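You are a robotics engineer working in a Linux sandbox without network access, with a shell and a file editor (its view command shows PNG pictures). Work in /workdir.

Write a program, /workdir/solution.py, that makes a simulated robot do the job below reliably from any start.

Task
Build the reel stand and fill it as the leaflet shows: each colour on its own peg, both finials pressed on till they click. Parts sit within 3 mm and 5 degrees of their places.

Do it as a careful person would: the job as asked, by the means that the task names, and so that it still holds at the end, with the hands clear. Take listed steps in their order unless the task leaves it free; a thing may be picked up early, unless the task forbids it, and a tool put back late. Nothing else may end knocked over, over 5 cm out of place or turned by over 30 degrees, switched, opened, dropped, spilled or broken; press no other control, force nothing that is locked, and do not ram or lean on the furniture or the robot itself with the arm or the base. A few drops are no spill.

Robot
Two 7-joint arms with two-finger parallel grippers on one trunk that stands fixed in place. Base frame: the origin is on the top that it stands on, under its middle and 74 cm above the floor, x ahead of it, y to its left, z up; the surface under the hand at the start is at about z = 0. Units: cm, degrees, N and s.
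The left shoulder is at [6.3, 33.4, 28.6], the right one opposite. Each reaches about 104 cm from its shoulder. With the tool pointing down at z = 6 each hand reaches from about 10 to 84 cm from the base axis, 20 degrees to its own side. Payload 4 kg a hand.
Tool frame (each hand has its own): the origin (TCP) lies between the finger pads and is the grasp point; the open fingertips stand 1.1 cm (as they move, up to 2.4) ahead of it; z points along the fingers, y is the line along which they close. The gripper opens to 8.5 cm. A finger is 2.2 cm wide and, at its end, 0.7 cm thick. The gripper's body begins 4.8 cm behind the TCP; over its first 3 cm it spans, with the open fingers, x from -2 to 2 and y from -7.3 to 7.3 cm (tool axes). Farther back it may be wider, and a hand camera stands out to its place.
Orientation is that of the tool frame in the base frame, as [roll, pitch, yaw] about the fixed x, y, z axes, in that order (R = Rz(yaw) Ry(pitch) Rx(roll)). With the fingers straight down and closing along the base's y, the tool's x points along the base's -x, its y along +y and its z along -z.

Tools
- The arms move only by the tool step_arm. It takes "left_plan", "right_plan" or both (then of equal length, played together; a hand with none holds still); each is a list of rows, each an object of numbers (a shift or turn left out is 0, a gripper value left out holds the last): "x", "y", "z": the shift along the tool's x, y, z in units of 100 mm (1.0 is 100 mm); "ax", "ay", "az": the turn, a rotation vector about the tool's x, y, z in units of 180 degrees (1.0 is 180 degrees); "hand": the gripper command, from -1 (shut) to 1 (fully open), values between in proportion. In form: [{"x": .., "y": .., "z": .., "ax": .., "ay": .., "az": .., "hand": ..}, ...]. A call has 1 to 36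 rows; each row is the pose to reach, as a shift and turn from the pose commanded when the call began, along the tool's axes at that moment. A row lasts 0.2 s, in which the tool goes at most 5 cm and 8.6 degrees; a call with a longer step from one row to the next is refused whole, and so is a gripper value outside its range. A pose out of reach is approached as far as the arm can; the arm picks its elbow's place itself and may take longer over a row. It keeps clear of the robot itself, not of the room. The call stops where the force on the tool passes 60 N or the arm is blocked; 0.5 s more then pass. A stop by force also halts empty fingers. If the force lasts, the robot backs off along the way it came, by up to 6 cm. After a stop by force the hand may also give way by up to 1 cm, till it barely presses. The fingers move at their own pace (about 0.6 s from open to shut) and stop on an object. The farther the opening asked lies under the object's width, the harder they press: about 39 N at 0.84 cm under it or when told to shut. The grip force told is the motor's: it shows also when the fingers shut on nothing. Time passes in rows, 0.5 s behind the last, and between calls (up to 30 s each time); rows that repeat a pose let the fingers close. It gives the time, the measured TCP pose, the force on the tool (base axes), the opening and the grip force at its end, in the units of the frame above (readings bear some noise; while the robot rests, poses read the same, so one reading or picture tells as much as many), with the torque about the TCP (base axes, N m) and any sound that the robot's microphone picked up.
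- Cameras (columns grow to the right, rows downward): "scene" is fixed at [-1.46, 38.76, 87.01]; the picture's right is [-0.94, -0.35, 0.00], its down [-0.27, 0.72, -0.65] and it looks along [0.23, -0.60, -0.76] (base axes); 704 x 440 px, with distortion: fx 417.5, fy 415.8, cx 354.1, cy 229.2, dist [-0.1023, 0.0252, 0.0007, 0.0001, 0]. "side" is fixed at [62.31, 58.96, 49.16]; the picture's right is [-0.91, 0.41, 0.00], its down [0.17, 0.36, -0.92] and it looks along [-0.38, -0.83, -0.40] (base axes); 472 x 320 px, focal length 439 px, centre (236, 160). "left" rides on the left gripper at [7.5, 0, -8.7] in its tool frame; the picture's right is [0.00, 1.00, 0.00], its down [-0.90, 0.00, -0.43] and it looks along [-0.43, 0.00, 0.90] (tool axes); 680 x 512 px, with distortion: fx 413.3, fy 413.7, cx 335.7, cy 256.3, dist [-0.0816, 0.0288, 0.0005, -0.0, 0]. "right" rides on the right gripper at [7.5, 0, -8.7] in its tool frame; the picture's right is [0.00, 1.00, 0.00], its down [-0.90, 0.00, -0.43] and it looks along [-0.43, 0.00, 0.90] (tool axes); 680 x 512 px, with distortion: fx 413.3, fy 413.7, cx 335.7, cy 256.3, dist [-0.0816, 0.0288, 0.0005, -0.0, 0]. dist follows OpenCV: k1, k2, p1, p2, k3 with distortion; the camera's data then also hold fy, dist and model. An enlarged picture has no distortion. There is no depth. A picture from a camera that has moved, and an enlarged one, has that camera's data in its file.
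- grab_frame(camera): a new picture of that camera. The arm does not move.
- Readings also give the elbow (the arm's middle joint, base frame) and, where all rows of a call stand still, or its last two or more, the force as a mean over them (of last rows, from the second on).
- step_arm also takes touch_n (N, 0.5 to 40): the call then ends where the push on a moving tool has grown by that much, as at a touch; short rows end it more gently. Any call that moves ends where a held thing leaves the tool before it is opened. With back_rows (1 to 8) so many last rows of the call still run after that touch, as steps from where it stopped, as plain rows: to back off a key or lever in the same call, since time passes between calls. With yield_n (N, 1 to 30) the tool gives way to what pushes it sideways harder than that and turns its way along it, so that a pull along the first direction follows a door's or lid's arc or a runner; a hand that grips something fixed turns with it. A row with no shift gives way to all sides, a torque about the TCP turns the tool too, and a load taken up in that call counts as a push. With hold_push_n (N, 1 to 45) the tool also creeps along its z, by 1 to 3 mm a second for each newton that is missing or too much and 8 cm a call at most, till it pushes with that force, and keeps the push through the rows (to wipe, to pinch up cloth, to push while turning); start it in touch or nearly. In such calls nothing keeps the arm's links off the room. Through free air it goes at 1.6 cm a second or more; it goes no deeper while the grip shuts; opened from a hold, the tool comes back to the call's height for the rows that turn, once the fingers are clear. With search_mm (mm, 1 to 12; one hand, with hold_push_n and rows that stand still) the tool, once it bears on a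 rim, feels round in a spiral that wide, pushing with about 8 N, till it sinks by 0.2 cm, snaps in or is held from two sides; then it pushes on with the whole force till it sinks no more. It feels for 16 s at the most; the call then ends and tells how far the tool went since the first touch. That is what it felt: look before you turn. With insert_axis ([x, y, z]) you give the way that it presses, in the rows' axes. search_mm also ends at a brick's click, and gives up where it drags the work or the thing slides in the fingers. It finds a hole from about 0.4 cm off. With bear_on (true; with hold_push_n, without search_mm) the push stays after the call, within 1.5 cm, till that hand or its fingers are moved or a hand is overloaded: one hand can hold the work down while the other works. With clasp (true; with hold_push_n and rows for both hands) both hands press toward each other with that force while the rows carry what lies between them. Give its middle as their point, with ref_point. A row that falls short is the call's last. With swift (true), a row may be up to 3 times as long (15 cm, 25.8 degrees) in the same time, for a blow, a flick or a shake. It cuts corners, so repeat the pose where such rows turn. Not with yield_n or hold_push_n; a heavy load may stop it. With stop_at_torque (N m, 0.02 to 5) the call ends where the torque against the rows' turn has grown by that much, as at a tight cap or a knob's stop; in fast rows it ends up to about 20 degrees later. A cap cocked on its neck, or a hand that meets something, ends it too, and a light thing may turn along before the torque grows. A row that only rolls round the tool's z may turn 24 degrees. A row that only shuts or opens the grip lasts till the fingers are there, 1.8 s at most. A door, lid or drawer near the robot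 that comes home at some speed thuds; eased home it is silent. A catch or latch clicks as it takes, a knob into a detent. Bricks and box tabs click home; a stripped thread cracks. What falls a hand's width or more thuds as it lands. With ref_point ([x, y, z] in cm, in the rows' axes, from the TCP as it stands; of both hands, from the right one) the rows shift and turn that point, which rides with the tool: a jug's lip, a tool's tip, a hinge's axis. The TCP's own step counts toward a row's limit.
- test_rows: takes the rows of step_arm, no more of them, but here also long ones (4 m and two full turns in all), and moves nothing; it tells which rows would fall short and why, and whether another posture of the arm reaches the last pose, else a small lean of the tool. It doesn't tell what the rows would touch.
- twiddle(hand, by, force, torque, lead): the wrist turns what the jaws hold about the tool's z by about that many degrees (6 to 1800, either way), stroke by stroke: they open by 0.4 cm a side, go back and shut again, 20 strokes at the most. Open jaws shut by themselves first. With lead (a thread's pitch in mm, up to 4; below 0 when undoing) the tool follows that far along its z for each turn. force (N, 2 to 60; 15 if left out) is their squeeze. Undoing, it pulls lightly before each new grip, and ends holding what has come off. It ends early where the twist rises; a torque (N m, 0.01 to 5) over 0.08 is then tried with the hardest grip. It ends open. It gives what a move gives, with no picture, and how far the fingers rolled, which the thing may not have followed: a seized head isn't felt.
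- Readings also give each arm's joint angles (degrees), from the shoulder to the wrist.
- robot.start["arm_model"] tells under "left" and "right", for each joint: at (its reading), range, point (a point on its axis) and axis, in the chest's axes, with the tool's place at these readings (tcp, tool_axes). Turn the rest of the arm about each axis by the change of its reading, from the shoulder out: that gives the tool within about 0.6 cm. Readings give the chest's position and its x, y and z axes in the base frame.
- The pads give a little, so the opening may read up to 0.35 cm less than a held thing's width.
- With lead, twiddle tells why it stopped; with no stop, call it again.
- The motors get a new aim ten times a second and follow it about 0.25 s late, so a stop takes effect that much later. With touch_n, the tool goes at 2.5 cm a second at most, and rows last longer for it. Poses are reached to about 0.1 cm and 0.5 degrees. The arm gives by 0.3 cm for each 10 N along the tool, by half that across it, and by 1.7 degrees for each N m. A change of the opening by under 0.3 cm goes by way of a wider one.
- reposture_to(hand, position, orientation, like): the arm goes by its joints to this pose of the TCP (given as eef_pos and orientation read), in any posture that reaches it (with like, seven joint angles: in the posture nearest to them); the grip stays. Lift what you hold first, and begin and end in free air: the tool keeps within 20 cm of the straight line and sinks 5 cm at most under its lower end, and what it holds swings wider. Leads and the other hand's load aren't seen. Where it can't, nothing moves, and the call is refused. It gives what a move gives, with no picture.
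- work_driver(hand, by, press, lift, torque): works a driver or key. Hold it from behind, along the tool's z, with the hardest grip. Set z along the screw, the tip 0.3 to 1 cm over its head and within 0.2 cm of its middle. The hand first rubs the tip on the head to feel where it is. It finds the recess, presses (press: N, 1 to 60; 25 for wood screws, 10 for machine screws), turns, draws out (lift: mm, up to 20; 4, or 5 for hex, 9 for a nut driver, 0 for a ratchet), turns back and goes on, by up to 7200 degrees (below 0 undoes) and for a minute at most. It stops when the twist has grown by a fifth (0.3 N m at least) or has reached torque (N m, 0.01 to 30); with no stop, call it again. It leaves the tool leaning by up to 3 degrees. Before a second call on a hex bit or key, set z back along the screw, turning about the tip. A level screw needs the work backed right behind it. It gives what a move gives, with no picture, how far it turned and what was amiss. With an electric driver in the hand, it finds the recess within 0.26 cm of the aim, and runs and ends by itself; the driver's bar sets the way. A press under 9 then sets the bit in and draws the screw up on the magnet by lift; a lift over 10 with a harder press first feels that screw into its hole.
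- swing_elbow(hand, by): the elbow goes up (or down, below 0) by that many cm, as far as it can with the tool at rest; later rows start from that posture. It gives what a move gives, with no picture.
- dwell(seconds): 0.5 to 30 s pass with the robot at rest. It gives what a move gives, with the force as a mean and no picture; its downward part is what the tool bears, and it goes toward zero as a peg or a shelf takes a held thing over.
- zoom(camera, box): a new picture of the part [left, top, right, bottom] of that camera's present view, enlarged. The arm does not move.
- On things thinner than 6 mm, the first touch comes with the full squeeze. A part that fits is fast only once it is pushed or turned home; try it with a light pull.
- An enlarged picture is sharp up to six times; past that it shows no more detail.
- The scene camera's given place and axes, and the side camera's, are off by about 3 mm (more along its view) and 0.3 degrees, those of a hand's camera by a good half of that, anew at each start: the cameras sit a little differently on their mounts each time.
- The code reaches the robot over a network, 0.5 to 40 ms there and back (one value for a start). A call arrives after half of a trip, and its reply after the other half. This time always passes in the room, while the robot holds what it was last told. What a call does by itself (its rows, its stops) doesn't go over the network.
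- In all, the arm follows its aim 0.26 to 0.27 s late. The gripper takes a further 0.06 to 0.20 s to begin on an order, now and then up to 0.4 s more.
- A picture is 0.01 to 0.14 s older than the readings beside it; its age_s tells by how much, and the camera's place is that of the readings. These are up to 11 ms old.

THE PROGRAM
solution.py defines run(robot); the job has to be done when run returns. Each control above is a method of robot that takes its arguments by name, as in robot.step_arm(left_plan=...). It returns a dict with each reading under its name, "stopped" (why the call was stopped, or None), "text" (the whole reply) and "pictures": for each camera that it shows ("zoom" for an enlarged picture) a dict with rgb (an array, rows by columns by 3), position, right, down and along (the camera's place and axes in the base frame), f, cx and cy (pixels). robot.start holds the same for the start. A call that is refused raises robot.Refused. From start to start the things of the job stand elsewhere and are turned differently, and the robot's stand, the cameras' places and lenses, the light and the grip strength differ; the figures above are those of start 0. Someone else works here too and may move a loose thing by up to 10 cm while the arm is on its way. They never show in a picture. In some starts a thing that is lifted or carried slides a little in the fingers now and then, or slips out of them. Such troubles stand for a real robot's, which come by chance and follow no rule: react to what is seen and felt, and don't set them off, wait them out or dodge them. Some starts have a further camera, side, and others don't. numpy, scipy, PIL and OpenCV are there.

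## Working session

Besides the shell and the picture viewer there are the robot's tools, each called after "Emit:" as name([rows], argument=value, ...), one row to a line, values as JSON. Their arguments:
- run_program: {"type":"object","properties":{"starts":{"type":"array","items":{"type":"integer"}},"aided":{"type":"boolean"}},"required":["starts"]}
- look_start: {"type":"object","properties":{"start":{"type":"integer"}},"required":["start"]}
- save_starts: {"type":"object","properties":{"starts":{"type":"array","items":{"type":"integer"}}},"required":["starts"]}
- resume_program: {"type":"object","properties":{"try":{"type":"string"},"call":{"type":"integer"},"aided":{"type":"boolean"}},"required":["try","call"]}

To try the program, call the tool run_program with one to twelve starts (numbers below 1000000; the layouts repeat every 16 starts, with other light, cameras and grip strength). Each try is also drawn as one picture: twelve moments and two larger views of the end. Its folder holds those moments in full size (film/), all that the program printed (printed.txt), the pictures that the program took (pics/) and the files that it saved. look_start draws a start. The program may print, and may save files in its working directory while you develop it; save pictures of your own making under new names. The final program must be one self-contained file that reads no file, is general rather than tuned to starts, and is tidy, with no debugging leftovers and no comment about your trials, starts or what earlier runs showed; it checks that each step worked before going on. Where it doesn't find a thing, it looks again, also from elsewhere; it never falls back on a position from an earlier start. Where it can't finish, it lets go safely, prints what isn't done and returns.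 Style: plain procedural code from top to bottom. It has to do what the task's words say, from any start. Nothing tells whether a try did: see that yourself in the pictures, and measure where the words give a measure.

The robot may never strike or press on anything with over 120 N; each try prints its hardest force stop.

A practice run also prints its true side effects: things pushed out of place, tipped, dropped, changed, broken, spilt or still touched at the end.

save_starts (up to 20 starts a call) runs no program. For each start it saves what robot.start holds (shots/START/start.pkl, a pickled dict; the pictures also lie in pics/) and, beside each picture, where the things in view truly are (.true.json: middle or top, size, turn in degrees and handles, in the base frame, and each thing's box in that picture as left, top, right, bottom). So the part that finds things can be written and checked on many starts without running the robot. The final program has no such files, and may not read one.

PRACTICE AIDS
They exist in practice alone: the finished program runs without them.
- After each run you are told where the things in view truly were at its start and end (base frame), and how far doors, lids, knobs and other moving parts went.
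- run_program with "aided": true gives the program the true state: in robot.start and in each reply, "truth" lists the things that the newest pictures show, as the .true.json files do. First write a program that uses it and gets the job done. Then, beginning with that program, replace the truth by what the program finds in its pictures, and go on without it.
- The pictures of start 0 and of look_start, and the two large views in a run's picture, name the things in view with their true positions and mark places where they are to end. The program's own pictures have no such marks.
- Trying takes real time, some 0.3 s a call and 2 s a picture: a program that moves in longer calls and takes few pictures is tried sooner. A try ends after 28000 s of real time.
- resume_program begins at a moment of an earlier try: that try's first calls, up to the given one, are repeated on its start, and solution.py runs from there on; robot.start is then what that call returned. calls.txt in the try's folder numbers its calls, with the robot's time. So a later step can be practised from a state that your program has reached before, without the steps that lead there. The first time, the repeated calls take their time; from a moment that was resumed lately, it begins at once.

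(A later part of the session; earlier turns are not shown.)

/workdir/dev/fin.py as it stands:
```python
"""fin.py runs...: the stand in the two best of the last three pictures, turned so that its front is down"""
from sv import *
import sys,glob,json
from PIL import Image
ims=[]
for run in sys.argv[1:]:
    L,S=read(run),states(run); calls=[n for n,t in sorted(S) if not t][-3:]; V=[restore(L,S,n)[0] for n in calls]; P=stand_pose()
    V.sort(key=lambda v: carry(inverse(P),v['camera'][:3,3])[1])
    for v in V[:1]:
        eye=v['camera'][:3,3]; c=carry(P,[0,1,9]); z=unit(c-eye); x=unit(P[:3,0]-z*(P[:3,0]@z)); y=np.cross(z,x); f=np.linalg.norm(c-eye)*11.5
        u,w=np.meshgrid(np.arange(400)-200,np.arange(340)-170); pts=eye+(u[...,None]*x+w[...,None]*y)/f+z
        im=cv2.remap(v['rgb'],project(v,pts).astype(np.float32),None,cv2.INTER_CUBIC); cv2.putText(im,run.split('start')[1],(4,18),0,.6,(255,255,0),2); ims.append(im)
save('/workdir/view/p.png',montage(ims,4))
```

Emit:
run_program(starts=[2000,2001,2002,2003,2004,2005,2006,2007,2008,2009,2013,2015])

```text
start 2000: the program ran to its end; ended at 1194 s after 880 calls; force stops 0; side effects: none; picture: runs/019_start2000/film.png
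truly, at the start (base frame, cm): reel stand base middle [26.8, -25.7, 0.9], turned 168.0 degrees; stepped cheek middle [30.9, -41.3, 8.4], turned -94.0 degrees; stepped cheek middle [23.4, -50.6, 8.4], turned -87.0 degrees; peg rail middle [38.9, -7.5, 2.2], turned 1.0 degrees; peg rail middle [29.5, -0.3, 2.2], turned -5.0 degrees; peg rail middle [32.9, 13.0, 2.2], turned -163.0 degrees; white thread reel middle [6.0, -56.4, 2.2], turned 30.0 degrees; grey thread reel middle [43.9, -50.8, 2.2], turned 35.0 degrees; brown thread reel middle [36.2, -65.6, 2.2], turned -59.0 degrees; black thread reel middle [36.8, -59.2, 2.2], turned -106.0 degrees; teal thread reel middle [50.8, -58.8, 2.2], turned -6.0 degrees; blue thread reel middle [45.3, -42.9, 2.2], turned 86.0 degrees; purple thread reel middle [27.3, -61.2, 2.2], turned 65.0 degrees; pink thread reel middle [13.6, -42.6, 2.2], turned -99.0 degrees; red thread reel middle [19.3, -57.9, 2.2], turned 148.0 degrees; orange thread reel middle [51.9, -50.8, 2.2], turned 90.0 degrees
truly, at the end (base frame, cm): reel stand base middle [26.8, -25.7, 0.9], turned 168.0 degrees; stepped cheek middle [37.1, -27.9, 9.4], turned -12.0 degrees; stepped cheek middle [16.6, -23.4, 9.4], turned -12.0 degrees; peg rail middle [27.8, -21.7, 10.8], turned -13.0 degrees; peg rail middle [26.7, -26.7, 8.3], turned -13.0 degrees; peg rail middle [25.6, -31.5, 5.8], turned 168.0 degrees; white thread reel middle [18.9, -30.1, 7.0], turned 108.0 degrees; grey thread reel middle [23.3, -31.0, 7.0], turned -82.0 degrees; brown thread reel middle [27.8, -32.0, 7.0], turned 4.0 degrees; black thread reel middle [32.3, -33.0, 7.0], turned -119.0 degrees; teal thread reel middle [20.0, -25.3, 9.5], turned 177.0 degrees; blue thread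 reel middle [24.4, -26.1, 9.5], turned -47.0 degrees; purple thread reel middle [28.9, -27.2, 9.5], turned 173.0 degrees; pink thread reel middle [33.4, -28.1, 9.5], turned -96.0 degrees; red thread reel middle [21.0, -20.2, 12.0], turned 150.0 degrees; orange thread reel middle [25.6, -21.2, 12.0], turned 138.0 degrees
The reel stand is built and filled.
real 1493 s, cpu 105 s

start 2001: the program ran to its end; ended at 1566 s after 1087 calls; force stops 0; side effects: none; picture: runs/019_start2001/film.png
truly, at the start (base frame, cm): reel stand base middle [25.7, -27.7, 0.9], turned 6.0 degrees; stepped cheek middle [30.9, -42.5, 8.4], turned -92.0 degrees; stepped cheek middle [27.5, -48.8, 8.4], turned -96.0 degrees; peg rail middle [29.9, -9.4, 2.2], turned 2.0 degrees; peg rail middle [42.3, 0.7, 2.2], turned -9.0 degrees; peg rail middle [16.7, 11.4, 2.2], turned -5.0 degrees; white thread reel middle [27.4, -57.3, 2.2], turned -84.0 degrees; grey thread reel middle [22.1, -58.0, 2.2], turned -132.0 degrees; brown thread reel middle [49.4, -71.5, 2.2], turned 91.0 degrees; black thread reel middle [46.4, -60.9, 2.2], turned -31.0 degrees; blue thread reel middle [17.6, -65.9, 2.2], turned 24.0 degrees; purple thread reel middle [28.6, -67.0, 2.2], turned -87.0 degrees; pink thread reel middle [39.1, -60.7, 2.2], turned 68.0 degrees; red thread reel middle [12.9, -43.6, 2.2], turned 123.0 degrees; orange thread reel middle [30.9, -77.0, 2.2], turned -159.0 degrees; yellow thread reel middle [47.4, -51.7, 2.2], turned -122.0 degrees
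truly, at the end (base frame, cm): reel stand base middle [25.7, -27.7, 0.9], turned 6.0 degrees; stepped cheek middle [36.1, -26.5, 9.4], turned 6.0 degrees; stepped cheek middle [15.2, -28.9, 9.4], turned 7.0 degrees; peg rail middle [25.8, -28.8, 8.3], turned 6.0 degrees; peg rail middle [26.4, -33.7, 5.8], turned 7.0 degrees; peg rail middle [25.2, -23.7, 10.8], turned 6.0 degrees; white thread reel middle [19.6, -34.5, 7.0], turned -138.0 degrees; grey thread reel middle [24.2, -34.1, 7.0], turned -110.0 degrees; brown thread reel middle [28.8, -33.5, 7.0], turned -83.0 degrees; black thread reel middle [33.3, -32.9, 7.0], turned -70.0 degrees; teal thread reel middle [18.9, -29.5, 9.5], turned 10.0 degrees; blue thread reel middle [23.6, -29.0, 9.5], turned 15.0 degrees; purple thread reel middle [28.1, -28.5, 9.5], turned -6.0 degrees; pink thread reel middle [32.8, -28.0, 9.5], turned 74.0 degrees; red thread reel middle [18.4, -24.5, 12.0], turned 130.0 degrees; orange thread reel middle [23.0, -23.9, 12.0], turned 163.0 degrees
A part slipped out of the right hand at the step: right finial.
A part slipped out of the right hand at the step: right finial.
The reel stand is built and filled.
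real 1820 s, cpu 183 s

start 2002: the program ran to its end; ended at 1602 s after 1107 calls; force stops 0; side effects: none; picture: runs/019_start2002/film.png
truly, at the start (base frame, cm): reel stand base middle [30.9, 6.4, 0.9], turned -81.0 degrees; stepped cheek middle [24.7, -10.1, 8.4], turned -88.0 degrees; stepped cheek middle [31.4, -18.8, 8.4], turned -91.0 degrees; peg rail middle [33.1, 25.1, 2.2], turned -2.0 degrees; peg rail middle [31.3, 31.9, 2.2], turned -3.0 degrees; peg rail middle [30.3, 38.1, 2.2], turned -1.0 degrees; white thread reel middle [45.9, -31.3, 2.2], turned 89.0 degrees; grey thread reel middle [38.9, -38.8, 2.2], turned -85.0 degrees; brown thread reel middle [6.8, -7.7, 2.2], turned -23.0 degrees; black thread reel middle [35.5, -46.8, 2.2], turned -159.0 degrees; teal thread reel middle [56.8, -21.7, 2.2], turned 166.0 degrees; blue thread reel middle [32.8, -25.8, 2.2], turned 31.0 degrees; purple thread reel middle [37.4, -12.6, 2.2], turned 104.0 degrees; pink thread reel middle [20.6, -31.6, 2.2], turned 141.0 degrees; red thread reel middle [63.3, -20.8, 2.2], turned 25.0 degrees; orange thread reel middle [11.6, -13.1, 2.2], turned -173.0 degrees
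truly, at the end (base frame, cm): reel stand base middle [31.9, 12.9, 0.9], turned -86.0 degrees; stepped cheek middle [32.6, 2.4, 9.4], turned -86.0 degrees; stepped cheek middle [31.2, 23.4, 9.4], turned -86.0 degrees; peg rail middle [35.8, 13.2, 10.8], turned -86.0 degrees; peg rail middle [30.9, 12.9, 8.3], turned -86.0 degrees; peg rail middle [25.9, 12.4, 5.8], turned -86.0 degrees; white thread reel middle [25.5, 19.3, 7.0], turned 97.0 degrees; grey thread reel middle [25.8, 14.7, 7.0], turned -37.0 degrees; brown thread reel middle [26.0, 10.1, 7.0], turned 102.0 degrees; black thread reel middle [26.4, 5.6, 7.0], turned -79.0 degrees; teal thread reel middle [30.3, 19.7, 9.5], turned -100.0 degrees; blue thread reel middle [30.8, 15.2, 9.5], turned 95.0 degrees; purple thread reel middle [30.9, 10.6, 9.5], turned 107.0 degrees; pink thread reel middle [31.2, 6.0, 9.5], turned -78.0 degrees; red thread reel middle [35.3, 20.1, 12.0], turned -61.0 degrees; orange thread reel middle [35.7, 15.5, 12.0], turned -170.0 degrees
A part slipped out of the right hand at the step: top bar.
The reel stand is built and filled.
real 1933 s, cpu 238 s

start 2003: the program ran to its end; ended at 1629 s after 1094 calls; force stops 0; side effects: none; picture: runs/019_start2003/film.png
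truly, at the start (base frame, cm): reel stand base middle [30.4, -2.6, 0.9], turned -90.0 degrees; stepped cheek middle [35.5, -19.7, 8.4], turned -97.0 degrees; stepped cheek middle [22.6, -27.6, 8.4], turned -81.0 degrees; peg rail middle [30.6, 13.7, 2.2], turned 0.0 degrees; peg rail middle [28.4, 22.3, 2.2], turned 12.0 degrees; peg rail middle [30.2, 36.4, 2.2], turned -170.0 degrees; white thread reel middle [56.9, -28.7, 2.2], turned -17.0 degrees; grey thread reel middle [35.2, -29.4, 2.2], turned -39.0 degrees; brown thread reel middle [6.2, -14.9, 2.2], turned 110.0 degrees; black thread reel middle [57.5, -42.8, 2.2], turned -174.0 degrees; teal thread reel middle [46.2, -54.5, 2.2], turned -10.0 degrees; blue thread reel middle [41.0, -27.8, 2.2], turned -45.0 degrees; purple thread reel middle [16.8, -35.4, 2.2], turned 88.0 degrees; pink thread reel middle [14.9, -16.4, 2.2], turned 109.0 degrees; red thread reel middle [23.4, -39.9, 2.2], turned -92.0 degrees; orange thread reel middle [27.3, -48.7, 2.2], turned 17.0 degrees
truly, at the end (base frame, cm): reel stand base middle [30.4, -2.6, 0.9], turned -90.0 degrees; stepped cheek middle [30.4, 8.0, 9.4], turned -90.0 degrees; stepped cheek middle [30.4, -13.0, 9.4], turned -90.0 degrees; peg rail middle [34.3, -2.5, 10.8], turned -90.0 degrees; peg rail middle [24.3, -2.6, 5.8], turned 90.0 degrees; peg rail middle [29.3, -2.6, 8.3], turned -90.0 degrees; white thread reel middle [24.4, 4.3, 7.0], turned 43.0 degrees; grey thread reel middle [24.3, -0.4, 7.0], turned 0.0 degrees; brown thread reel middle [24.3, -4.9, 7.0], turned -115.0 degrees; black thread reel middle [24.3, -9.5, 7.0], turned -114.0 degrees; teal thread reel middle [29.4, 4.3, 9.5], turned 19.0 degrees; blue thread reel middle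 [29.3, -0.3, 9.5], turned -91.0 degrees; purple thread reel middle [29.2, -4.9, 9.5], turned -77.0 degrees; pink thread reel middle [29.3, -9.6, 9.5], turned 35.0 degrees; red thread reel middle [34.4, 4.4, 12.0], turned -31.0 degrees; orange thread reel middle [34.4, -0.2, 12.0], turned -90.0 degrees
A part slipped out of the right hand at the step: orange reel.
A part slipped out of the right hand at the step: yellow reel.
The reel stand is built and filled.
real 1843 s, cpu 146 s

start 2004: the program ran to its end; ended at 1428 s after 1028 calls; force stops 0; side effects: none; picture: runs/019_start2004/film.png
truly, at the start (base frame, cm): reel stand base middle [24.8, -34.1, 0.9], turned -79.0 degrees; stepped cheek middle [28.3, -52.1, 8.4], turned -95.0 degrees; stepped cheek middle [28.6, -57.1, 8.4], turned -90.0 degrees; peg rail middle [35.9, -15.9, 2.2], turned 3.0 degrees; peg rail middle [54.1, -9.1, 2.2], turned -177.0 degrees; peg rail middle [18.8, 2.1, 2.2], turned -169.0 degrees; white thread reel middle [32.3, -83.2, 2.2], turned 64.0 degrees; grey thread reel middle [47.1, -74.7, 2.2], turned 31.0 degrees; brown thread reel middle [41.7, -45.4, 2.2], turned 94.0 degrees; black thread reel middle [47.8, -58.9, 2.2], turned 142.0 degrees; teal thread reel middle [11.2, -83.4, 2.2], turned -106.0 degrees; blue thread reel middle [1.5, -63.9, 2.2], turned -113.0 degrees; purple thread reel middle [26.1, -73.9, 2.2], turned -149.0 degrees; pink thread reel middle [42.5, -54.0, 2.2], turned 176.0 degrees; red thread reel middle [41.2, -64.9, 2.2], turned -160.0 degrees; orange thread reel middle [29.6, -63.5, 2.2], turned 91.0 degrees
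truly, at the end (base frame, cm): reel stand base middle [24.8, -34.1, 0.9], turned -79.0 degrees; stepped cheek middle [22.7, -23.9, 9.4], turned 101.0 degrees; stepped cheek middle [26.8, -44.5, 9.4], turned 101.0 degrees; peg rail middle [30.7, -33.1, 5.8], turned -79.0 degrees; peg rail middle [20.8, -34.9, 10.8], turned 101.0 degrees; peg rail middle [25.8, -34.0, 8.3], turned 101.0 degrees; white thread reel middle [32.1, -39.8, 7.0], turned 75.0 degrees; grey thread reel middle [31.2, -35.3, 7.0], turned 92.0 degrees; brown thread reel middle [30.3, -30.8, 7.0], turned 60.0 degrees; black thread reel middle [29.5, -26.3, 7.0], turned 63.0 degrees; teal thread reel middle [27.2, -40.7, 9.5], turned -80.0 degrees; blue thread reel middle [26.3, -36.2, 9.5], turned -31.0 degrees; purple thread reel middle [25.3, -31.7, 9.5], turned -107.0 degrees; pink thread reel middle [24.5, -27.2, 9.5], turned -99.0 degrees; red thread reel middle [22.2, -41.6, 12.0], turned -118.0 degrees; orange thread reel middle [21.3, -37.2, 12.0], turned 72.0 degrees
A part slipped out of the right hand at the step: grey reel.
The reel stand is built and filled.
real 1745 s, cpu 141 s

start 2005: the program ran to its end; ended at 1369 s after 948 calls; force stops 0; side effects: none; picture: runs/019_start2005/film.png
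truly, at the start (base frame, cm): reel stand base middle [29.2, 4.4, 0.9], turned -94.0 degrees; stepped cheek middle [28.1, -12.8, 8.4], turned -86.0 degrees; stepped cheek middle [28.2, -18.5, 8.4], turned -91.0 degrees; peg rail middle [27.7, 21.6, 2.2], turned 0.0 degrees; peg rail middle [31.5, 29.2, 2.2], turned 5.0 degrees; peg rail middle [30.5, 37.6, 2.2], turned 3.0 degrees; white thread reel middle [47.9, -37.2, 2.2], turned 51.0 degrees; grey thread reel middle [43.2, -12.7, 2.2], turned 93.0 degrees; brown thread reel middle [23.9, -29.2, 2.2], turned 44.0 degrees; black thread reel middle [57.0, -31.6, 2.2], turned 141.0 degrees; teal thread reel middle [54.5, -20.2, 2.2], turned 143.0 degrees; blue thread reel middle [30.9, -24.1, 2.2], turned 92.0 degrees; purple thread reel middle [13.7, -26.1, 2.2], turned 61.0 degrees; pink thread reel middle [11.9, -3.5, 2.2], turned 144.0 degrees; red thread reel middle [12.3, -12.2, 2.2], turned -14.0 degrees; orange thread reel middle [30.6, -35.0, 2.2], turned 137.0 degrees
truly, at the end (base frame, cm): reel stand base middle [29.2, 4.4, 0.9], turned -94.0 degrees; stepped cheek middle [30.0, 14.9, 9.4], turned -94.0 degrees; stepped cheek middle [28.4, -6.1, 9.4], turned -94.0 degrees; peg rail middle [33.1, 4.2, 10.8], turned -94.0 degrees; peg rail middle [23.2, 4.9, 5.8], turned 86.0 degrees; peg rail middle [28.2, 4.4, 8.3], turned -95.0 degrees; white thread reel middle [23.7, 11.7, 7.0], turned 78.0 degrees; grey thread reel middle [23.4, 7.2, 7.0], turned -121.0 degrees; brown thread reel middle [23.0, 2.7, 7.0], turned 161.0 degrees; black thread reel middle [22.7, -1.9, 7.0], turned -178.0 degrees; teal thread reel middle [28.8, 11.3, 9.5], turned 153.0 degrees; blue thread reel middle [28.4, 6.7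, 9.5], turned 117.0 degrees; purple thread reel middle [28.0, 2.1, 9.5], turned -94.0 degrees; pink thread reel middle [27.6, -2.5, 9.5], turned 48.0 degrees; red thread reel middle [33.7, 11.0, 12.0], turned 58.0 degrees; orange thread reel middle [33.3, 6.4, 12.0], turned 134.0 degrees
The reel stand is built and filled.
real 1608 s, cpu 111 s

start 2006: the program ran to its end; ended at 1280 s after 922 calls; force stops 0; side effects: none; picture: runs/019_start2006/film.png
truly, at the start (base frame, cm): reel stand base middle [26.7, -31.1, 0.9], turned 92.0 degrees; stepped cheek middle [32.9, -47.5, 8.4], turned -90.0 degrees; stepped cheek middle [28.3, -52.8, 8.4], turned -100.0 degrees; peg rail middle [25.3, -10.2, 2.2], turned 2.0 degrees; peg rail middle [36.9, -3.7, 2.2], turned 4.0 degrees; peg rail middle [29.1, 4.6, 2.2], turned 10.0 degrees; white thread reel middle [16.8, -60.1, 2.2], turned 94.0 degrees; grey thread reel middle [11.9, -64.7, 2.2], turned -66.0 degrees; brown thread reel middle [48.9, -30.1, 2.2], turned 16.0 degrees; black thread reel middle [56.9, -61.4, 2.2], turned -108.0 degrees; teal thread reel middle [51.4, -62.0, 2.2], turned 16.0 degrees; blue thread reel middle [33.7, -76.3, 2.2], turned -71.0 degrees; purple thread reel middle [32.6, -59.2, 2.2], turned -128.0 degrees; pink thread reel middle [40.9, -60.9, 2.2], turned 101.0 degrees; red thread reel middle [5.1, -65.9, 2.2], turned 66.0 degrees; orange thread reel middle [26.0, -62.7, 2.2], turned 85.0 degrees
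truly, at the end (base frame, cm): reel stand base middle [26.7, -31.1, 0.9], turned 91.0 degrees; stepped cheek middle [26.4, -20.6, 9.4], turned 92.0 degrees; stepped cheek middle [27.0, -41.6, 9.4], turned 92.0 degrees; peg rail middle [22.7, -31.2, 10.8], turned -88.0 degrees; peg rail middle [27.7, -31.1, 8.3], turned 92.0 degrees; peg rail middle [32.7, -30.9, 5.8], turned 92.0 degrees; white thread reel middle [32.9, -37.8, 7.0], turned 170.0 degrees; grey thread reel middle [32.8, -33.2, 7.0], turned 39.0 degrees; brown thread reel middle [32.7, -28.6, 7.0], turned -58.0 degrees; black thread reel middle [32.6, -24.0, 7.0], turned -30.0 degrees; teal thread reel middle [28.0, -38.0, 9.5], turned -137.0 degrees; blue thread reel middle [27.7, -33.3, 9.5], turned 126.0 degrees; purple thread reel middle [27.7, -28.8, 9.5], turned -51.0 degrees; pink thread reel middle [27.5, -24.2, 9.5], turned -169.0 degrees; red thread reel middle [22.9, -38.0, 12.0], turned 172.0 degrees; orange thread reel middle [22.9, -33.5, 12.0], turned 102.0 degrees
The reel stand is built and filled.
real 1540 s, cpu 107 s

start 2007: the program ran to its end; ended at 1294 s after 904 calls; force stops 0; side effects: none; picture: runs/019_start2007/film.png
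truly, at the start (base frame, cm): reel stand base middle [25.6, -34.3, 0.9], turned -99.0 degrees; stepped cheek middle [30.0, -52.1, 8.4], turned -93.0 degrees; stepped cheek middle [31.4, -57.3, 8.4], turned -85.0 degrees; peg rail middle [32.4, -15.2, 2.2], turned 1.0 degrees; peg rail middle [30.9, -8.6, 2.2], turned 1.0 degrees; peg rail middle [49.0, -0.9, 2.2], turned 170.0 degrees; white thread reel middle [13.1, -61.9, 2.2], turned 128.0 degrees; grey thread reel middle [26.3, -67.8, 2.2], turned 48.0 degrees; brown thread reel middle [39.8, -77.7, 2.2], turned 127.0 degrees; black thread reel middle [45.2, -79.7, 2.2], turned 178.0 degrees; teal thread reel middle [6.7, -48.7, 2.2], turned -179.0 degrees; blue thread reel middle [33.8, -84.9, 2.2], turned 148.0 degrees; purple thread reel middle [26.6, -73.8, 2.2], turned 52.0 degrees; pink thread reel middle [10.3, -78.8, 2.2], turned 66.0 degrees; red thread reel middle [38.3, -64.6, 2.2], turned -2.0 degrees; orange thread reel middle [42.3, -71.1, 2.2], turned 86.0 degrees
truly, at the end (base frame, cm): reel stand base middle [25.6, -34.3, 0.9], turned -99.0 degrees; stepped cheek middle [27.4, -23.9, 9.4], turned 80.0 degrees; stepped cheek middle [23.9, -44.7, 9.4], turned 81.0 degrees; peg rail middle [21.6, -33.6, 10.8], turned -99.0 degrees; peg rail middle [26.7, -34.5, 8.3], turned 81.0 degrees; peg rail middle [31.6, -35.4, 5.8], turned 81.0 degrees; white thread reel middle [30.5, -42.2, 7.0], turned 179.0 degrees; grey thread reel middle [31.2, -37.7, 7.0], turned 129.0 degrees; brown thread reel middle [32.0, -33.1, 7.0], turned 178.0 degrees; black thread reel middle [32.8, -28.5, 7.0], turned -102.0 degrees; teal thread reel middle [25.6, -41.4, 9.5], turned -114.0 degrees; blue thread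 reel middle [26.4, -36.7, 9.5], turned -41.0 degrees; purple thread reel middle [27.1, -32.2, 9.5], turned 162.0 degrees; pink thread reel middle [27.8, -27.6, 9.5], turned -93.0 degrees; red thread reel middle [20.5, -40.3, 12.0], turned 18.0 degrees; orange thread reel middle [21.3, -35.8, 12.0], turned 92.0 degrees
The reel stand is built and filled.
real 1568 s, cpu 109 s

start 2008: the program ran to its end; ended at 1294 s after 914 calls; force stops 0; side effects: none; picture: runs/019_start2008/film.png
truly, at the start (base frame, cm): reel stand base middle [25.0, 8.1, 0.9], turned -167.0 degrees; stepped cheek middle [31.1, -10.0, 8.4], turned -101.0 degrees; stepped cheek middle [30.5, -16.7, 8.4], turned -90.0 degrees; peg rail middle [29.5, 24.5, 2.2], turned 1.0 degrees; peg rail middle [34.8, 31.2, 2.2], turned -1.0 degrees; peg rail middle [37.5, 38.0, 2.2], turned 1.0 degrees; white thread reel middle [41.5, -23.9, 2.2], turned -87.0 degrees; grey thread reel middle [39.3, -38.9, 2.2], turned -40.0 degrees; brown thread reel middle [47.1, -25.4, 2.2], turned -73.0 degrees; black thread reel middle [9.8, -14.9, 2.2], turned 11.0 degrees; teal thread reel middle [18.3, -31.2, 2.2], turned -79.0 degrees; blue thread reel middle [15.4, -23.4, 2.2], turned -168.0 degrees; purple thread reel middle [63.4, -27.4, 2.2], turned 62.0 degrees; pink thread reel middle [28.8, -37.5, 2.2], turned 135.0 degrees; red thread reel middle [19.1, -37.2, 2.2], turned -162.0 degrees; orange thread reel middle [31.5, -26.2, 2.2], turned 146.0 degrees
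truly, at the end (base frame, cm): reel stand base middle [25.0, 8.1, 0.9], turned -167.0 degrees; stepped cheek middle [35.3, 10.4, 9.4], turned -167.0 degrees; stepped cheek middle [14.8, 5.7, 9.4], turned -167.0 degrees; peg rail middle [23.7, 13.9, 5.8], turned 13.0 degrees; peg rail middle [24.9, 9.0, 8.3], turned -167.0 degrees; peg rail middle [25.9, 4.1, 10.8], turned 13.0 degrees; white thread reel middle [30.5, 15.4, 7.0], turned -119.0 degrees; grey thread reel middle [26.0, 14.5, 7.0], turned -101.0 degrees; brown thread reel middle [21.5, 13.5, 7.0], turned -15.0 degrees; black thread reel middle [17.0, 12.5, 7.0], turned 39.0 degrees; teal thread reel middle [31.7, 10.5, 9.5], turned -171.0 degrees; blue thread reel middle [27.1, 9.5, 9.5], turned -110.0 degrees; purple thread reel middle [22.5, 8.4, 9.5], turned -15.0 degrees; pink thread reel middle [18.2, 7.4, 9.5], turned 88.0 degrees; red thread reel middle [32.7, 5.6, 12.0], turned 122.0 degrees; orange thread reel middle [28.2, 4.6, 12.0], turned -171.0 degrees
The reel stand is built and filled.
real 1560 s, cpu 111 s

start 2009: the program ran to its end; ended at 1300 s after 891 calls; force stops 0; side effects: none; picture: runs/019_start2009/film.png
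truly, at the start (base frame, cm): reel stand base middle [28.9, 1.2, 0.9], turned -3.0 degrees; stepped cheek middle [32.8, -11.9, 8.4], turned -87.0 degrees; stepped cheek middle [29.2, -16.3, 8.4], turned -93.0 degrees; peg rail middle [22.7, 20.4, 2.2], turned 175.0 degrees; peg rail middle [31.8, 29.6, 2.2], turned -4.0 degrees; peg rail middle [28.6, 38.0, 2.2], turned -170.0 degrees; white thread reel middle [24.3, -27.1, 2.2], turned 44.0 degrees; grey thread reel middle [18.6, -31.5, 2.2], turned 121.0 degrees; brown thread reel middle [35.6, -33.8, 2.2], turned -88.0 degrees; black thread reel middle [58.6, -19.8, 2.2], turned 129.0 degrees; teal thread reel middle [44.3, -22.8, 2.2], turned 37.0 degrees; blue thread reel middle [38.9, -27.5, 2.2], turned 21.0 degrees; purple thread reel middle [48.0, -12.6, 2.2], turned -140.0 degrees; pink thread reel middle [52.6, -19.3, 2.2], turned -53.0 degrees; red thread reel middle [15.9, -41.3, 2.2], turned 128.0 degrees; orange thread reel middle [35.1, -40.1, 2.2], turned 179.0 degrees
truly, at the end (base frame, cm): reel stand base middle [28.9, 1.2, 0.9], turned -3.0 degrees; stepped cheek middle [39.4, 0.7, 9.4], turned -3.0 degrees; stepped cheek middle [18.4, 1.7, 9.4], turned -3.0 degrees; peg rail middle [28.7, -4.8, 5.8], turned 177.0 degrees; peg rail middle [28.9, 0.2, 8.3], turned -2.0 degrees; peg rail middle [29.1, 5.1, 10.8], turned 177.0 degrees; white thread reel middle [21.9, -4.5, 7.0], turned 56.0 degrees; grey thread reel middle [26.4, -4.7, 7.0], turned 43.0 degrees; brown thread reel middle [31.0, -5.0, 7.0], turned 14.0 degrees; black thread reel middle [35.6, -5.2, 7.0], turned -98.0 degrees; teal thread reel middle [22.0, 0.5, 9.5], turned 49.0 degrees; blue thread reel middle [26.6,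 0.3, 9.5], turned 18.0 degrees; purple thread reel middle [31.2, 0.1, 9.5], turned 143.0 degrees; pink thread reel middle [35.8, -0.1, 9.5], turned -55.0 degrees; red thread reel middle [22.2, 5.4, 12.0], turned 111.0 degrees; orange thread reel middle [26.7, 5.2, 12.0], turned 117.0 degrees
The reel stand is built and filled.
real 1519 s, cpu 107 s

start 2013: the program ran to its end; ended at 1463 s after 1009 calls; force stops 0; side effects: none; picture: runs/019_start2013/film.png
truly, at the start (base frame, cm): reel stand base middle [21.3, 6.3, 0.9], turned -6.0 degrees; stepped cheek middle [33.7, -9.0, 8.4], turned -102.0 degrees; stepped cheek middle [31.0, -15.4, 8.4], turned -87.0 degrees; peg rail middle [25.2, 23.9, 2.2], turned -3.0 degrees; peg rail middle [31.0, 29.9, 2.2], turned -1.0 degrees; peg rail middle [28.7, 42.1, 2.2], turned -21.0 degrees; white thread reel middle [33.0, -28.7, 2.2], turned -60.0 degrees; grey thread reel middle [7.6, -14.4, 2.2], turned -38.0 degrees; brown thread reel middle [63.1, -21.0, 2.2], turned 43.0 degrees; black thread reel middle [22.5, -44.9, 2.2], turned -40.0 degrees; teal thread reel middle [41.6, -36.3, 2.2], turned -35.0 degrees; blue thread reel middle [24.6, -29.5, 2.2], turned 39.0 degrees; purple thread reel middle [53.4, -28.8, 2.2], turned 55.0 degrees; pink thread reel middle [51.8, -36.0, 2.2], turned -85.0 degrees; red thread reel middle [49.0, -17.0, 2.2], turned 41.0 degrees; orange thread reel middle [17.9, -29.6, 2.2], turned 29.0 degrees
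truly, at the end (base frame, cm): reel stand base middle [21.4, 6.3, 0.9], turned -6.0 degrees; stepped cheek middle [31.8, 5.2, 9.4], turned 174.0 degrees; stepped cheek middle [10.9, 7.5, 9.4], turned 174.0 degrees; peg rail middle [22.0, 12.4, 5.8], turned -6.0 degrees; peg rail middle [21.5, 7.3, 8.3], turned -7.0 degrees; peg rail middle [21.0, 2.4, 10.8], turned -6.0 degrees; white thread reel middle [28.9, 11.6, 7.0], turned -126.0 degrees; grey thread reel middle [24.3, 12.1, 7.0], turned 55.0 degrees; brown thread reel middle [19.7, 12.6, 7.0], turned 171.0 degrees; black thread reel middle [15.2, 13.1, 7.0], turned -17.0 degrees; teal thread reel middle [28.3, 6.6, 9.5], turned -86.0 degrees; blue thread reel middle [23.7, 7.0, 9.5], turned -13.0 degrees; purple thread reel middle [19.2, 7.6, 9.5], turned -42.0 degrees; pink thread reel middle [14.7, 8.1, 9.5], turned 43.0 degrees; red thread reel middle [27.8, 1.7, 12.0], turned 34.0 degrees; orange thread reel middle [23.3, 2.1, 12.0], turned -7.0 degrees
A part slipped out of the right hand at the step: left finial.
The reel stand is built and filled.
real 1637 s, cpu 126 s

start 2015: the program ran to its end; ended at 1338 s after 945 calls; force stops 0; side effects: none; picture: runs/019_start2015/film.png
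truly, at the start (base frame, cm): reel stand base middle [23.9, 14.8, 0.9], turned 168.0 degrees; stepped cheek middle [28.9, -1.1, 8.4], turned -87.0 degrees; stepped cheek middle [23.5, -5.9, 8.4], turned -87.0 degrees; peg rail middle [33.6, 32.9, 2.2], turned -176.0 degrees; peg rail middle [38.3, 40.9, 2.2], turned -4.0 degrees; peg rail middle [29.6, 52.2, 2.2], turned 7.0 degrees; white thread reel middle [20.4, -18.4, 2.2], turned -145.0 degrees; grey thread reel middle [26.7, -26.4, 2.2], turned 31.0 degrees; brown thread reel middle [33.5, -33.3, 2.2], turned -166.0 degrees; black thread reel middle [50.2, -2.7, 2.2], turned -175.0 degrees; teal thread reel middle [49.3, 7.1, 2.2], turned -16.0 degrees; blue thread reel middle [10.7, -5.9, 2.2], turned -58.0 degrees; purple thread reel middle [35.6, -8.6, 2.2], turned 150.0 degrees; pink thread reel middle [37.0, -18.5, 2.2], turned -142.0 degrees; red thread reel middle [63.0, -12.1, 2.2], turned -7.0 degrees; orange thread reel middle [43.6, -31.1, 2.2], turned 101.0 degrees
truly, at the end (base frame, cm): reel stand base middle [23.9, 14.8, 0.9], turned 169.0 degrees; stepped cheek middle [13.7, 16.9, 9.4], turned 168.0 degrees; stepped cheek middle [34.2, 12.7, 9.4], turned 169.0 degrees; peg rail middle [25.1, 20.7, 5.8], turned -12.0 degrees; peg rail middle [24.2, 15.7, 8.3], turned -11.0 degrees; peg rail middle [23.1, 10.8, 10.8], turned -11.0 degrees; white thread reel middle [31.9, 19.4, 7.0], turned -126.0 degrees; grey thread reel middle [27.5, 20.3, 7.0], turned 49.0 degrees; brown thread reel middle [22.9, 21.2, 7.0], turned -117.0 degrees; black thread reel middle [18.4, 22.1, 7.0], turned -171.0 degrees; teal thread reel middle [30.9, 14.3, 9.5], turned -73.0 degrees; blue thread reel middle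 [26.5, 15.3, 9.5], turned -55.0 degrees; purple thread reel middle [21.9, 16.2, 9.5], turned 140.0 degrees; pink thread reel middle [17.4, 17.1, 9.5], turned -49.0 degrees; red thread reel middle [29.8, 9.5, 12.0], turned -64.0 degrees; orange thread reel middle [25.4, 10.3, 12.0], turned 150.0 degrees
The reel stand is built and filled.
real 1593 s, cpu 110 s
```

```bash
cd /workdir/dev && cp -r ../src src_019 && R=$(cd ../runs; ls -d 019_*) && python3 fin.py $R; python3 st.py $R | grep -i "==\|fin \|SLIP\|bar\|feel\|shift" | cut -c1-230; df -h /workdir | tail -1
```

```text
== 019_start2000
750 left fin r0: L0.79>0.88(0.02,2)@780 <0.00 0.00 click> S-0.22/0.97/60
793 right fin r0: L0.76>0.82(0.00,3)@819 st0.51/496@823 L0.79>0.86(0.01,3)@828 <0.14 0.14 click> st0.44/1028@832 S-0.05/0.93/60 o o o
== 019_start2001
849 left fin r2: L0.20>0.82(0.12,11)@877 L0.82>0.87(0.06,2)@881 <0.11 0.11 click> S0.01/0.93/61
890 right fin r0: o o o st0.00/0@934 f:fin0.82
934 shift fin r24 (49,-59,1.0|-1.0,0.0,0.2)>(49,-59|1): SLIP@947 o o o st0.00/0@972 f:fin0.76
972 shift fin r24 (49,-59,1.1|-1.0,-0.0,0.1)>(49,-59|1): L0.63>0.69(0.27,3)@995
1002 right fin r0: <-0.19 -0.19 click> S-0.01/0.97/60 o o o st0.21/958@1073
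== 019_start2002
861 top bar r1: SLIP@876 o o o f:bar0.82
935 shift fin l0 (51,9,0.0|0.0,0.0,1.0)>(48,-9|1): ?bar0.61 f:bar0.55
1032 right fin l3: L0.61>0.72(0.02,5)@1063 <-0.05 -0.05 click> S-0.65/0.98/60 o o o
== 019_start2003
416 shift ree r25 (26,-48,1.3|-1.0,0.0,0.0)>(50,-21|1): L0.32>0.79(0.13,1)@453
1013 right fin r6: L0.58>0.68(0.12,2)@1038 L0.61>0.69(0.30,14)@1047 <-0.08 -0.07 click> S-0.05/0.95/55 o o o
== 019_start2004
667 grey ree r1: SLIP@683 thud o o o f:ree0.59
705 shift ree r19 (58,-83,1.4|-1.0,0.0,-0.0)>(56,-83|0): ?ree0.64 ?ree0.67
732 shift ree r18 (56,-83,1.4|-1.0,0.0,0.0)>(56,-83|1): ?ree0.66
903 left fin r0: L0.85>0.90(0.01,3)@935 <0.03 0.03 click> S-0.11/0.92/58
939 right fin r2: <0.01 0.01 click> S-0.03/0.97/60 o o o
== 019_start2005
831 left fin r1: L0.63>0.69(0.05,4)@857 L0.69>0.77(0.06,2)@861 L0.63>0.81(0.11,10)@866 <-0.16 -0.15 click> S-0.38/0.95/58
870 right fin r2: L0.68>0.78(0.13,1)@894 <0.08 0.08 click> S0.09/0.97/78 o o o
== 019_start2006
768 left fin r0: L0.80>0.85(0.02,3)@793 L0.81>0.85(0.01,5)@802 <0.00 0.01 click> S-0.15/0.94/58
806 right fin r2: <-0.07 -0.07 click> S-0.06/0.89/61 o o o
== 019_start2007
784 left fin r2: L0.65>0.72(0.19,3)@809 L0.67>0.75(0.07,3)@814 <-0.02 -0.02 click> S-0.14/0.96/61
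818 right fin r2: L0.80>0.86(0.01,2)@849 <-0.04 -0.04 click> S-0.12/0.93/61 o o o
== 019_start2008
391 green ree l0: ?bar0.47 <0.01 0.02> S0.03/0.98/150
837 right fin r4: <0.01 0.01 click> S0.04/0.86/63 o o o
== 019_start2009
782 left fin l0: L0.76>0.85(0.04,2)@808 L0.76>0.82(0.02,2)@817 <0.11 0.11 click> S0.06/0.88/59
821 right fin l1: L0.54>0.77(0.15,2)@845 L0.70>0.76(0.31,3)@849 L0.58>0.64(0.08,13)@854 <-0.04 -0.02 click> S0.03/0.73/59 o o o
== 019_start2013
767 top bar r0: L0.14>0.77(0.09,4)@787 <-0.13 -0.09> S0.06/0.99/105
800 left fin r0: SLIP@817 thud o o o f:fin0.89
876 shift fin l18 (24,-7,0.8|-1.0,-0.0,0.2)>(24,-13|1): L0.70>0.83(0.15,3)@901
908 left fin l0: L0.75>0.80(0.07,2)@933 L0.70>0.80(0.02,3)@938 <-0.06 -0.06 click> S-0.14/0.89/58
942 right fin l0: <0.04 0.04 click> S-0.37/0.87/58 o o o
== 019_start2015
778 top bar r0: L0.21>0.74(0.08,2)@800 <0.08 0.12> S0.09/1.00/112
847 right fin r1: L0.67>0.77(0.15,2)@869 L0.74>0.84(0.22,2)@873 <0.04 0.04 click> S-0.63/1.00/60 o o o
/dev/vda        252G  8.6G   73G  11% /
```

View /workdir/view/p.png

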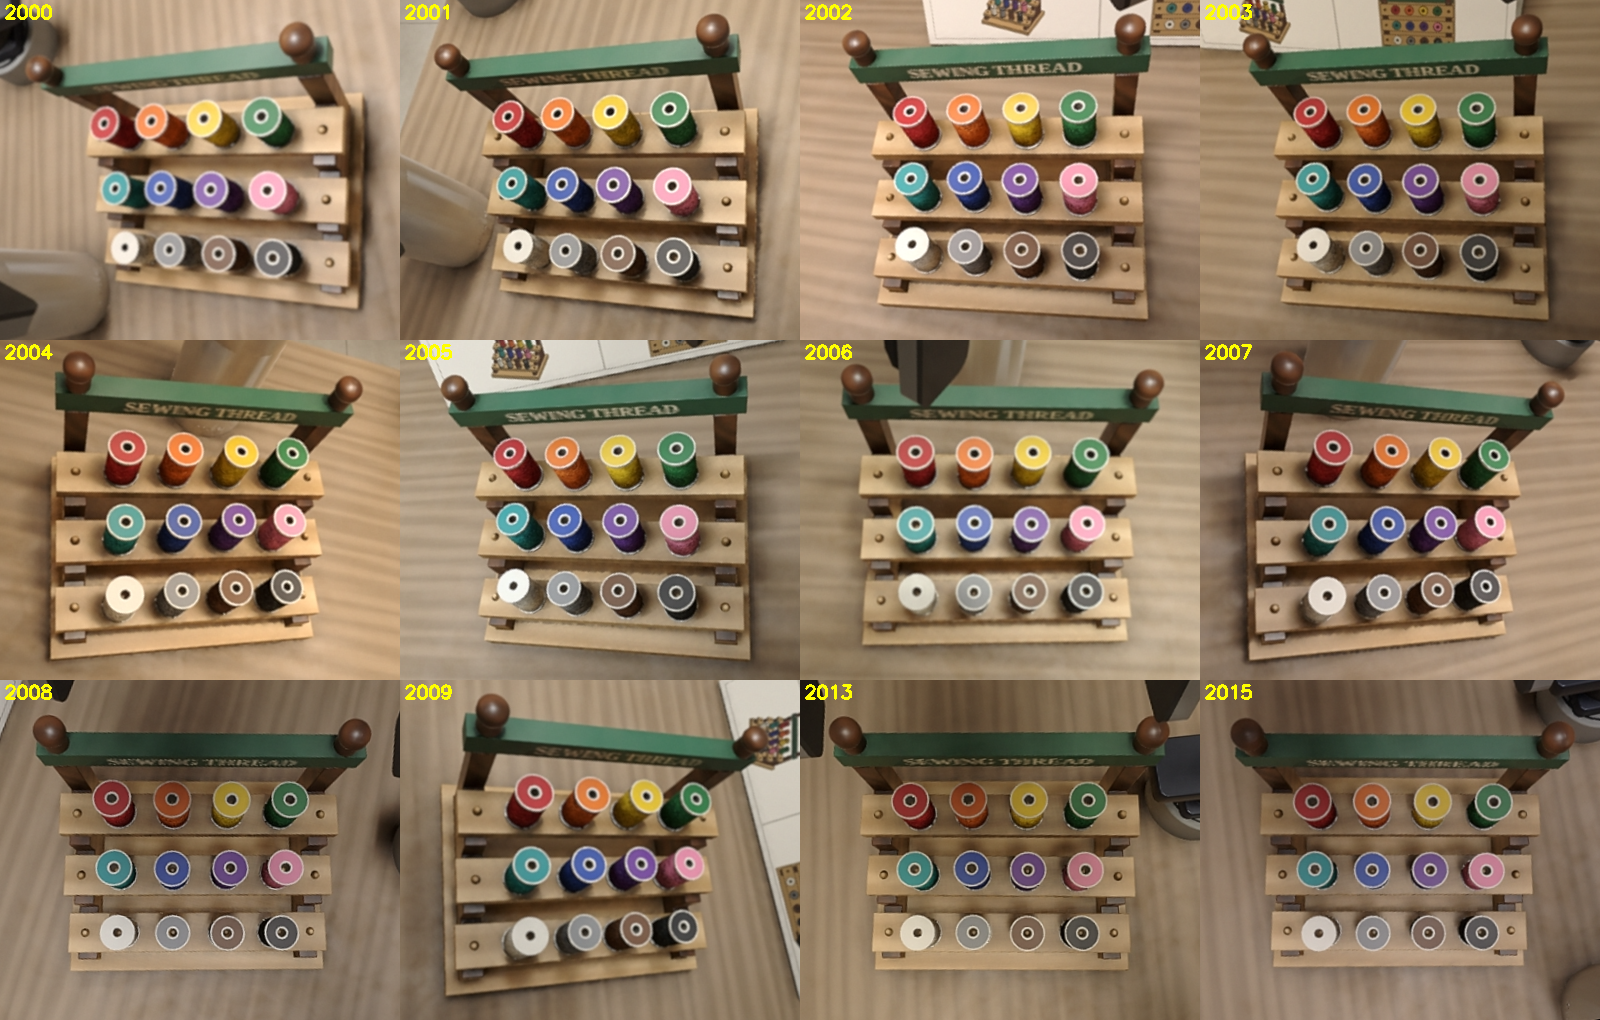

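```bash
cd /workdir/dev && python3 tr.py 019_start2002 | awk '/# stand/ && ($5>1 || $5<-1 || $4~/\[-?[1-9]/)' | head -12; echo; python3 tr.py 019_start2000 815 880 -c | cut -c1-150; echo; python3 tr.py 019_start2001 1040 1090 -c | cut -c1-150
```

```text
158 # stand [0.99 6.43 0.08] -4.61 [0. 0. 0. 0.02] 0.97 285
158 # stand [2.4 6.54 0.08] -4.63 [0. 0.02 0.01 0.04] 0.71 274
158 # stand [-0.22 6.35 0.08] -4.66 [0. 0.01 0.01 0.03] 0.69 292
158 # stand [-3.14 6.13 0.08] -4.62 [0. 0.03 0.01 0.04] 0.64 249
158 # stand [3.98 6.65 0.08] -4.63 [0. 0.02 0.01 0.04] 0.65 257

819 # load [-0. 0. 0. -0.08 -1.26 -2.38] 0.76 True 0.82 60 0
819 # stand [-0.08 -0.06 -0.17] -0.08 [0.01 0.01 0.02 0.03] 0.73 518
819 # stand [-0.08 -0.06 -0.17] -0.08 [0.01 0.01 0.02 0.03] 0.73 518
819 # carrier [-0.05 -0.02] -0.12 0.79 138
823 # load [0. 0. 0. -0. 0. 0.] 0.80 False 0.80 61 0
823 # stand [-0. 0.04 0.05] 0.10 [0. 0.01 0.01 0.03] 0.69 479
823 # stand [0.13 -0.18 0.06] 1.15 [0.01 0.01 0.02 0.04] 0.51 496
823 # carrier [-0.01 -0.04] -0.07 0.67 120
826 t1117 glide r p[38.68 -20.67 19.73] F[-0.7 0.8 0.7] w2.12 g29 ['heard: snap' "TOUCH"]
828 # load [-0.01 0.01 0. 0.27 -0.68 -2.71] 0.79 True 0.86 61 0
828 # left 0.14 0.14 True
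832 # stand [0.04 0.02 0.11] -0.03 [0.01 0. 0.02 0.02] 0.72 754
832 # stand [1.75 -0.37 0.17] -0.23 [0.01 0. 0.02 0.02] 0.44 1028
832 # stand [0.04 0.02 0.11] -0.03 [0.01 0. 0.02 0.02] 0.72 756
832 # stand [-1.33 0.31 0.13] -0.00 [0.01 0. 0.02 0.02] 0.55 751
832 # seated right finial [0.02 0.01 -0.05] [0. 0. -0.] -0.05 [0. 0. 0.] 0.93 60
832 # way 1 6.00
839 # stand [0.02 0. -0.02] 0.08 [0.01 0. 0.02 0.02] 0.80 849
839 # way 1 6.00
846 # stand [0.03 -0.01 0.05] -0.10 [0.01 0. 0.01 0.02] 0.78 1016
846 # way 1 4.54
852 # way 1 4.70
867 # stand [-0. 0.04 0.04] -0.01 [0.01 0. 0.01 0.02] 0.84 893
867 # way 1 4.73

1044 # stand [-0.02 -0.01 -0.01] -0.03 [0.01 0. 0.02 0.02] 0.85 795
1044 # way 1 6.00
1051 # stand [-0.02 0.07 -0.14] -0.10 [0.01 0. 0.01 0.02] 0.82 1035
1051 # way 1 4.54
1057 # way 1 3.67
1073 # stand [0.07 -0.08 -0.17] 0.01 [0.01 0. 0.02 0.02] 0.72 851
1073 # stand [0.07 -0.08 -0.17] 0.01 [0.01 0. 0.02 0.02] 0.73 851
1073 # stand [0.02 -1.75 0.06] 1.44 [0.01 0.01 0.03 0.04] 0.21 958
1073 # way 1 4.73
```

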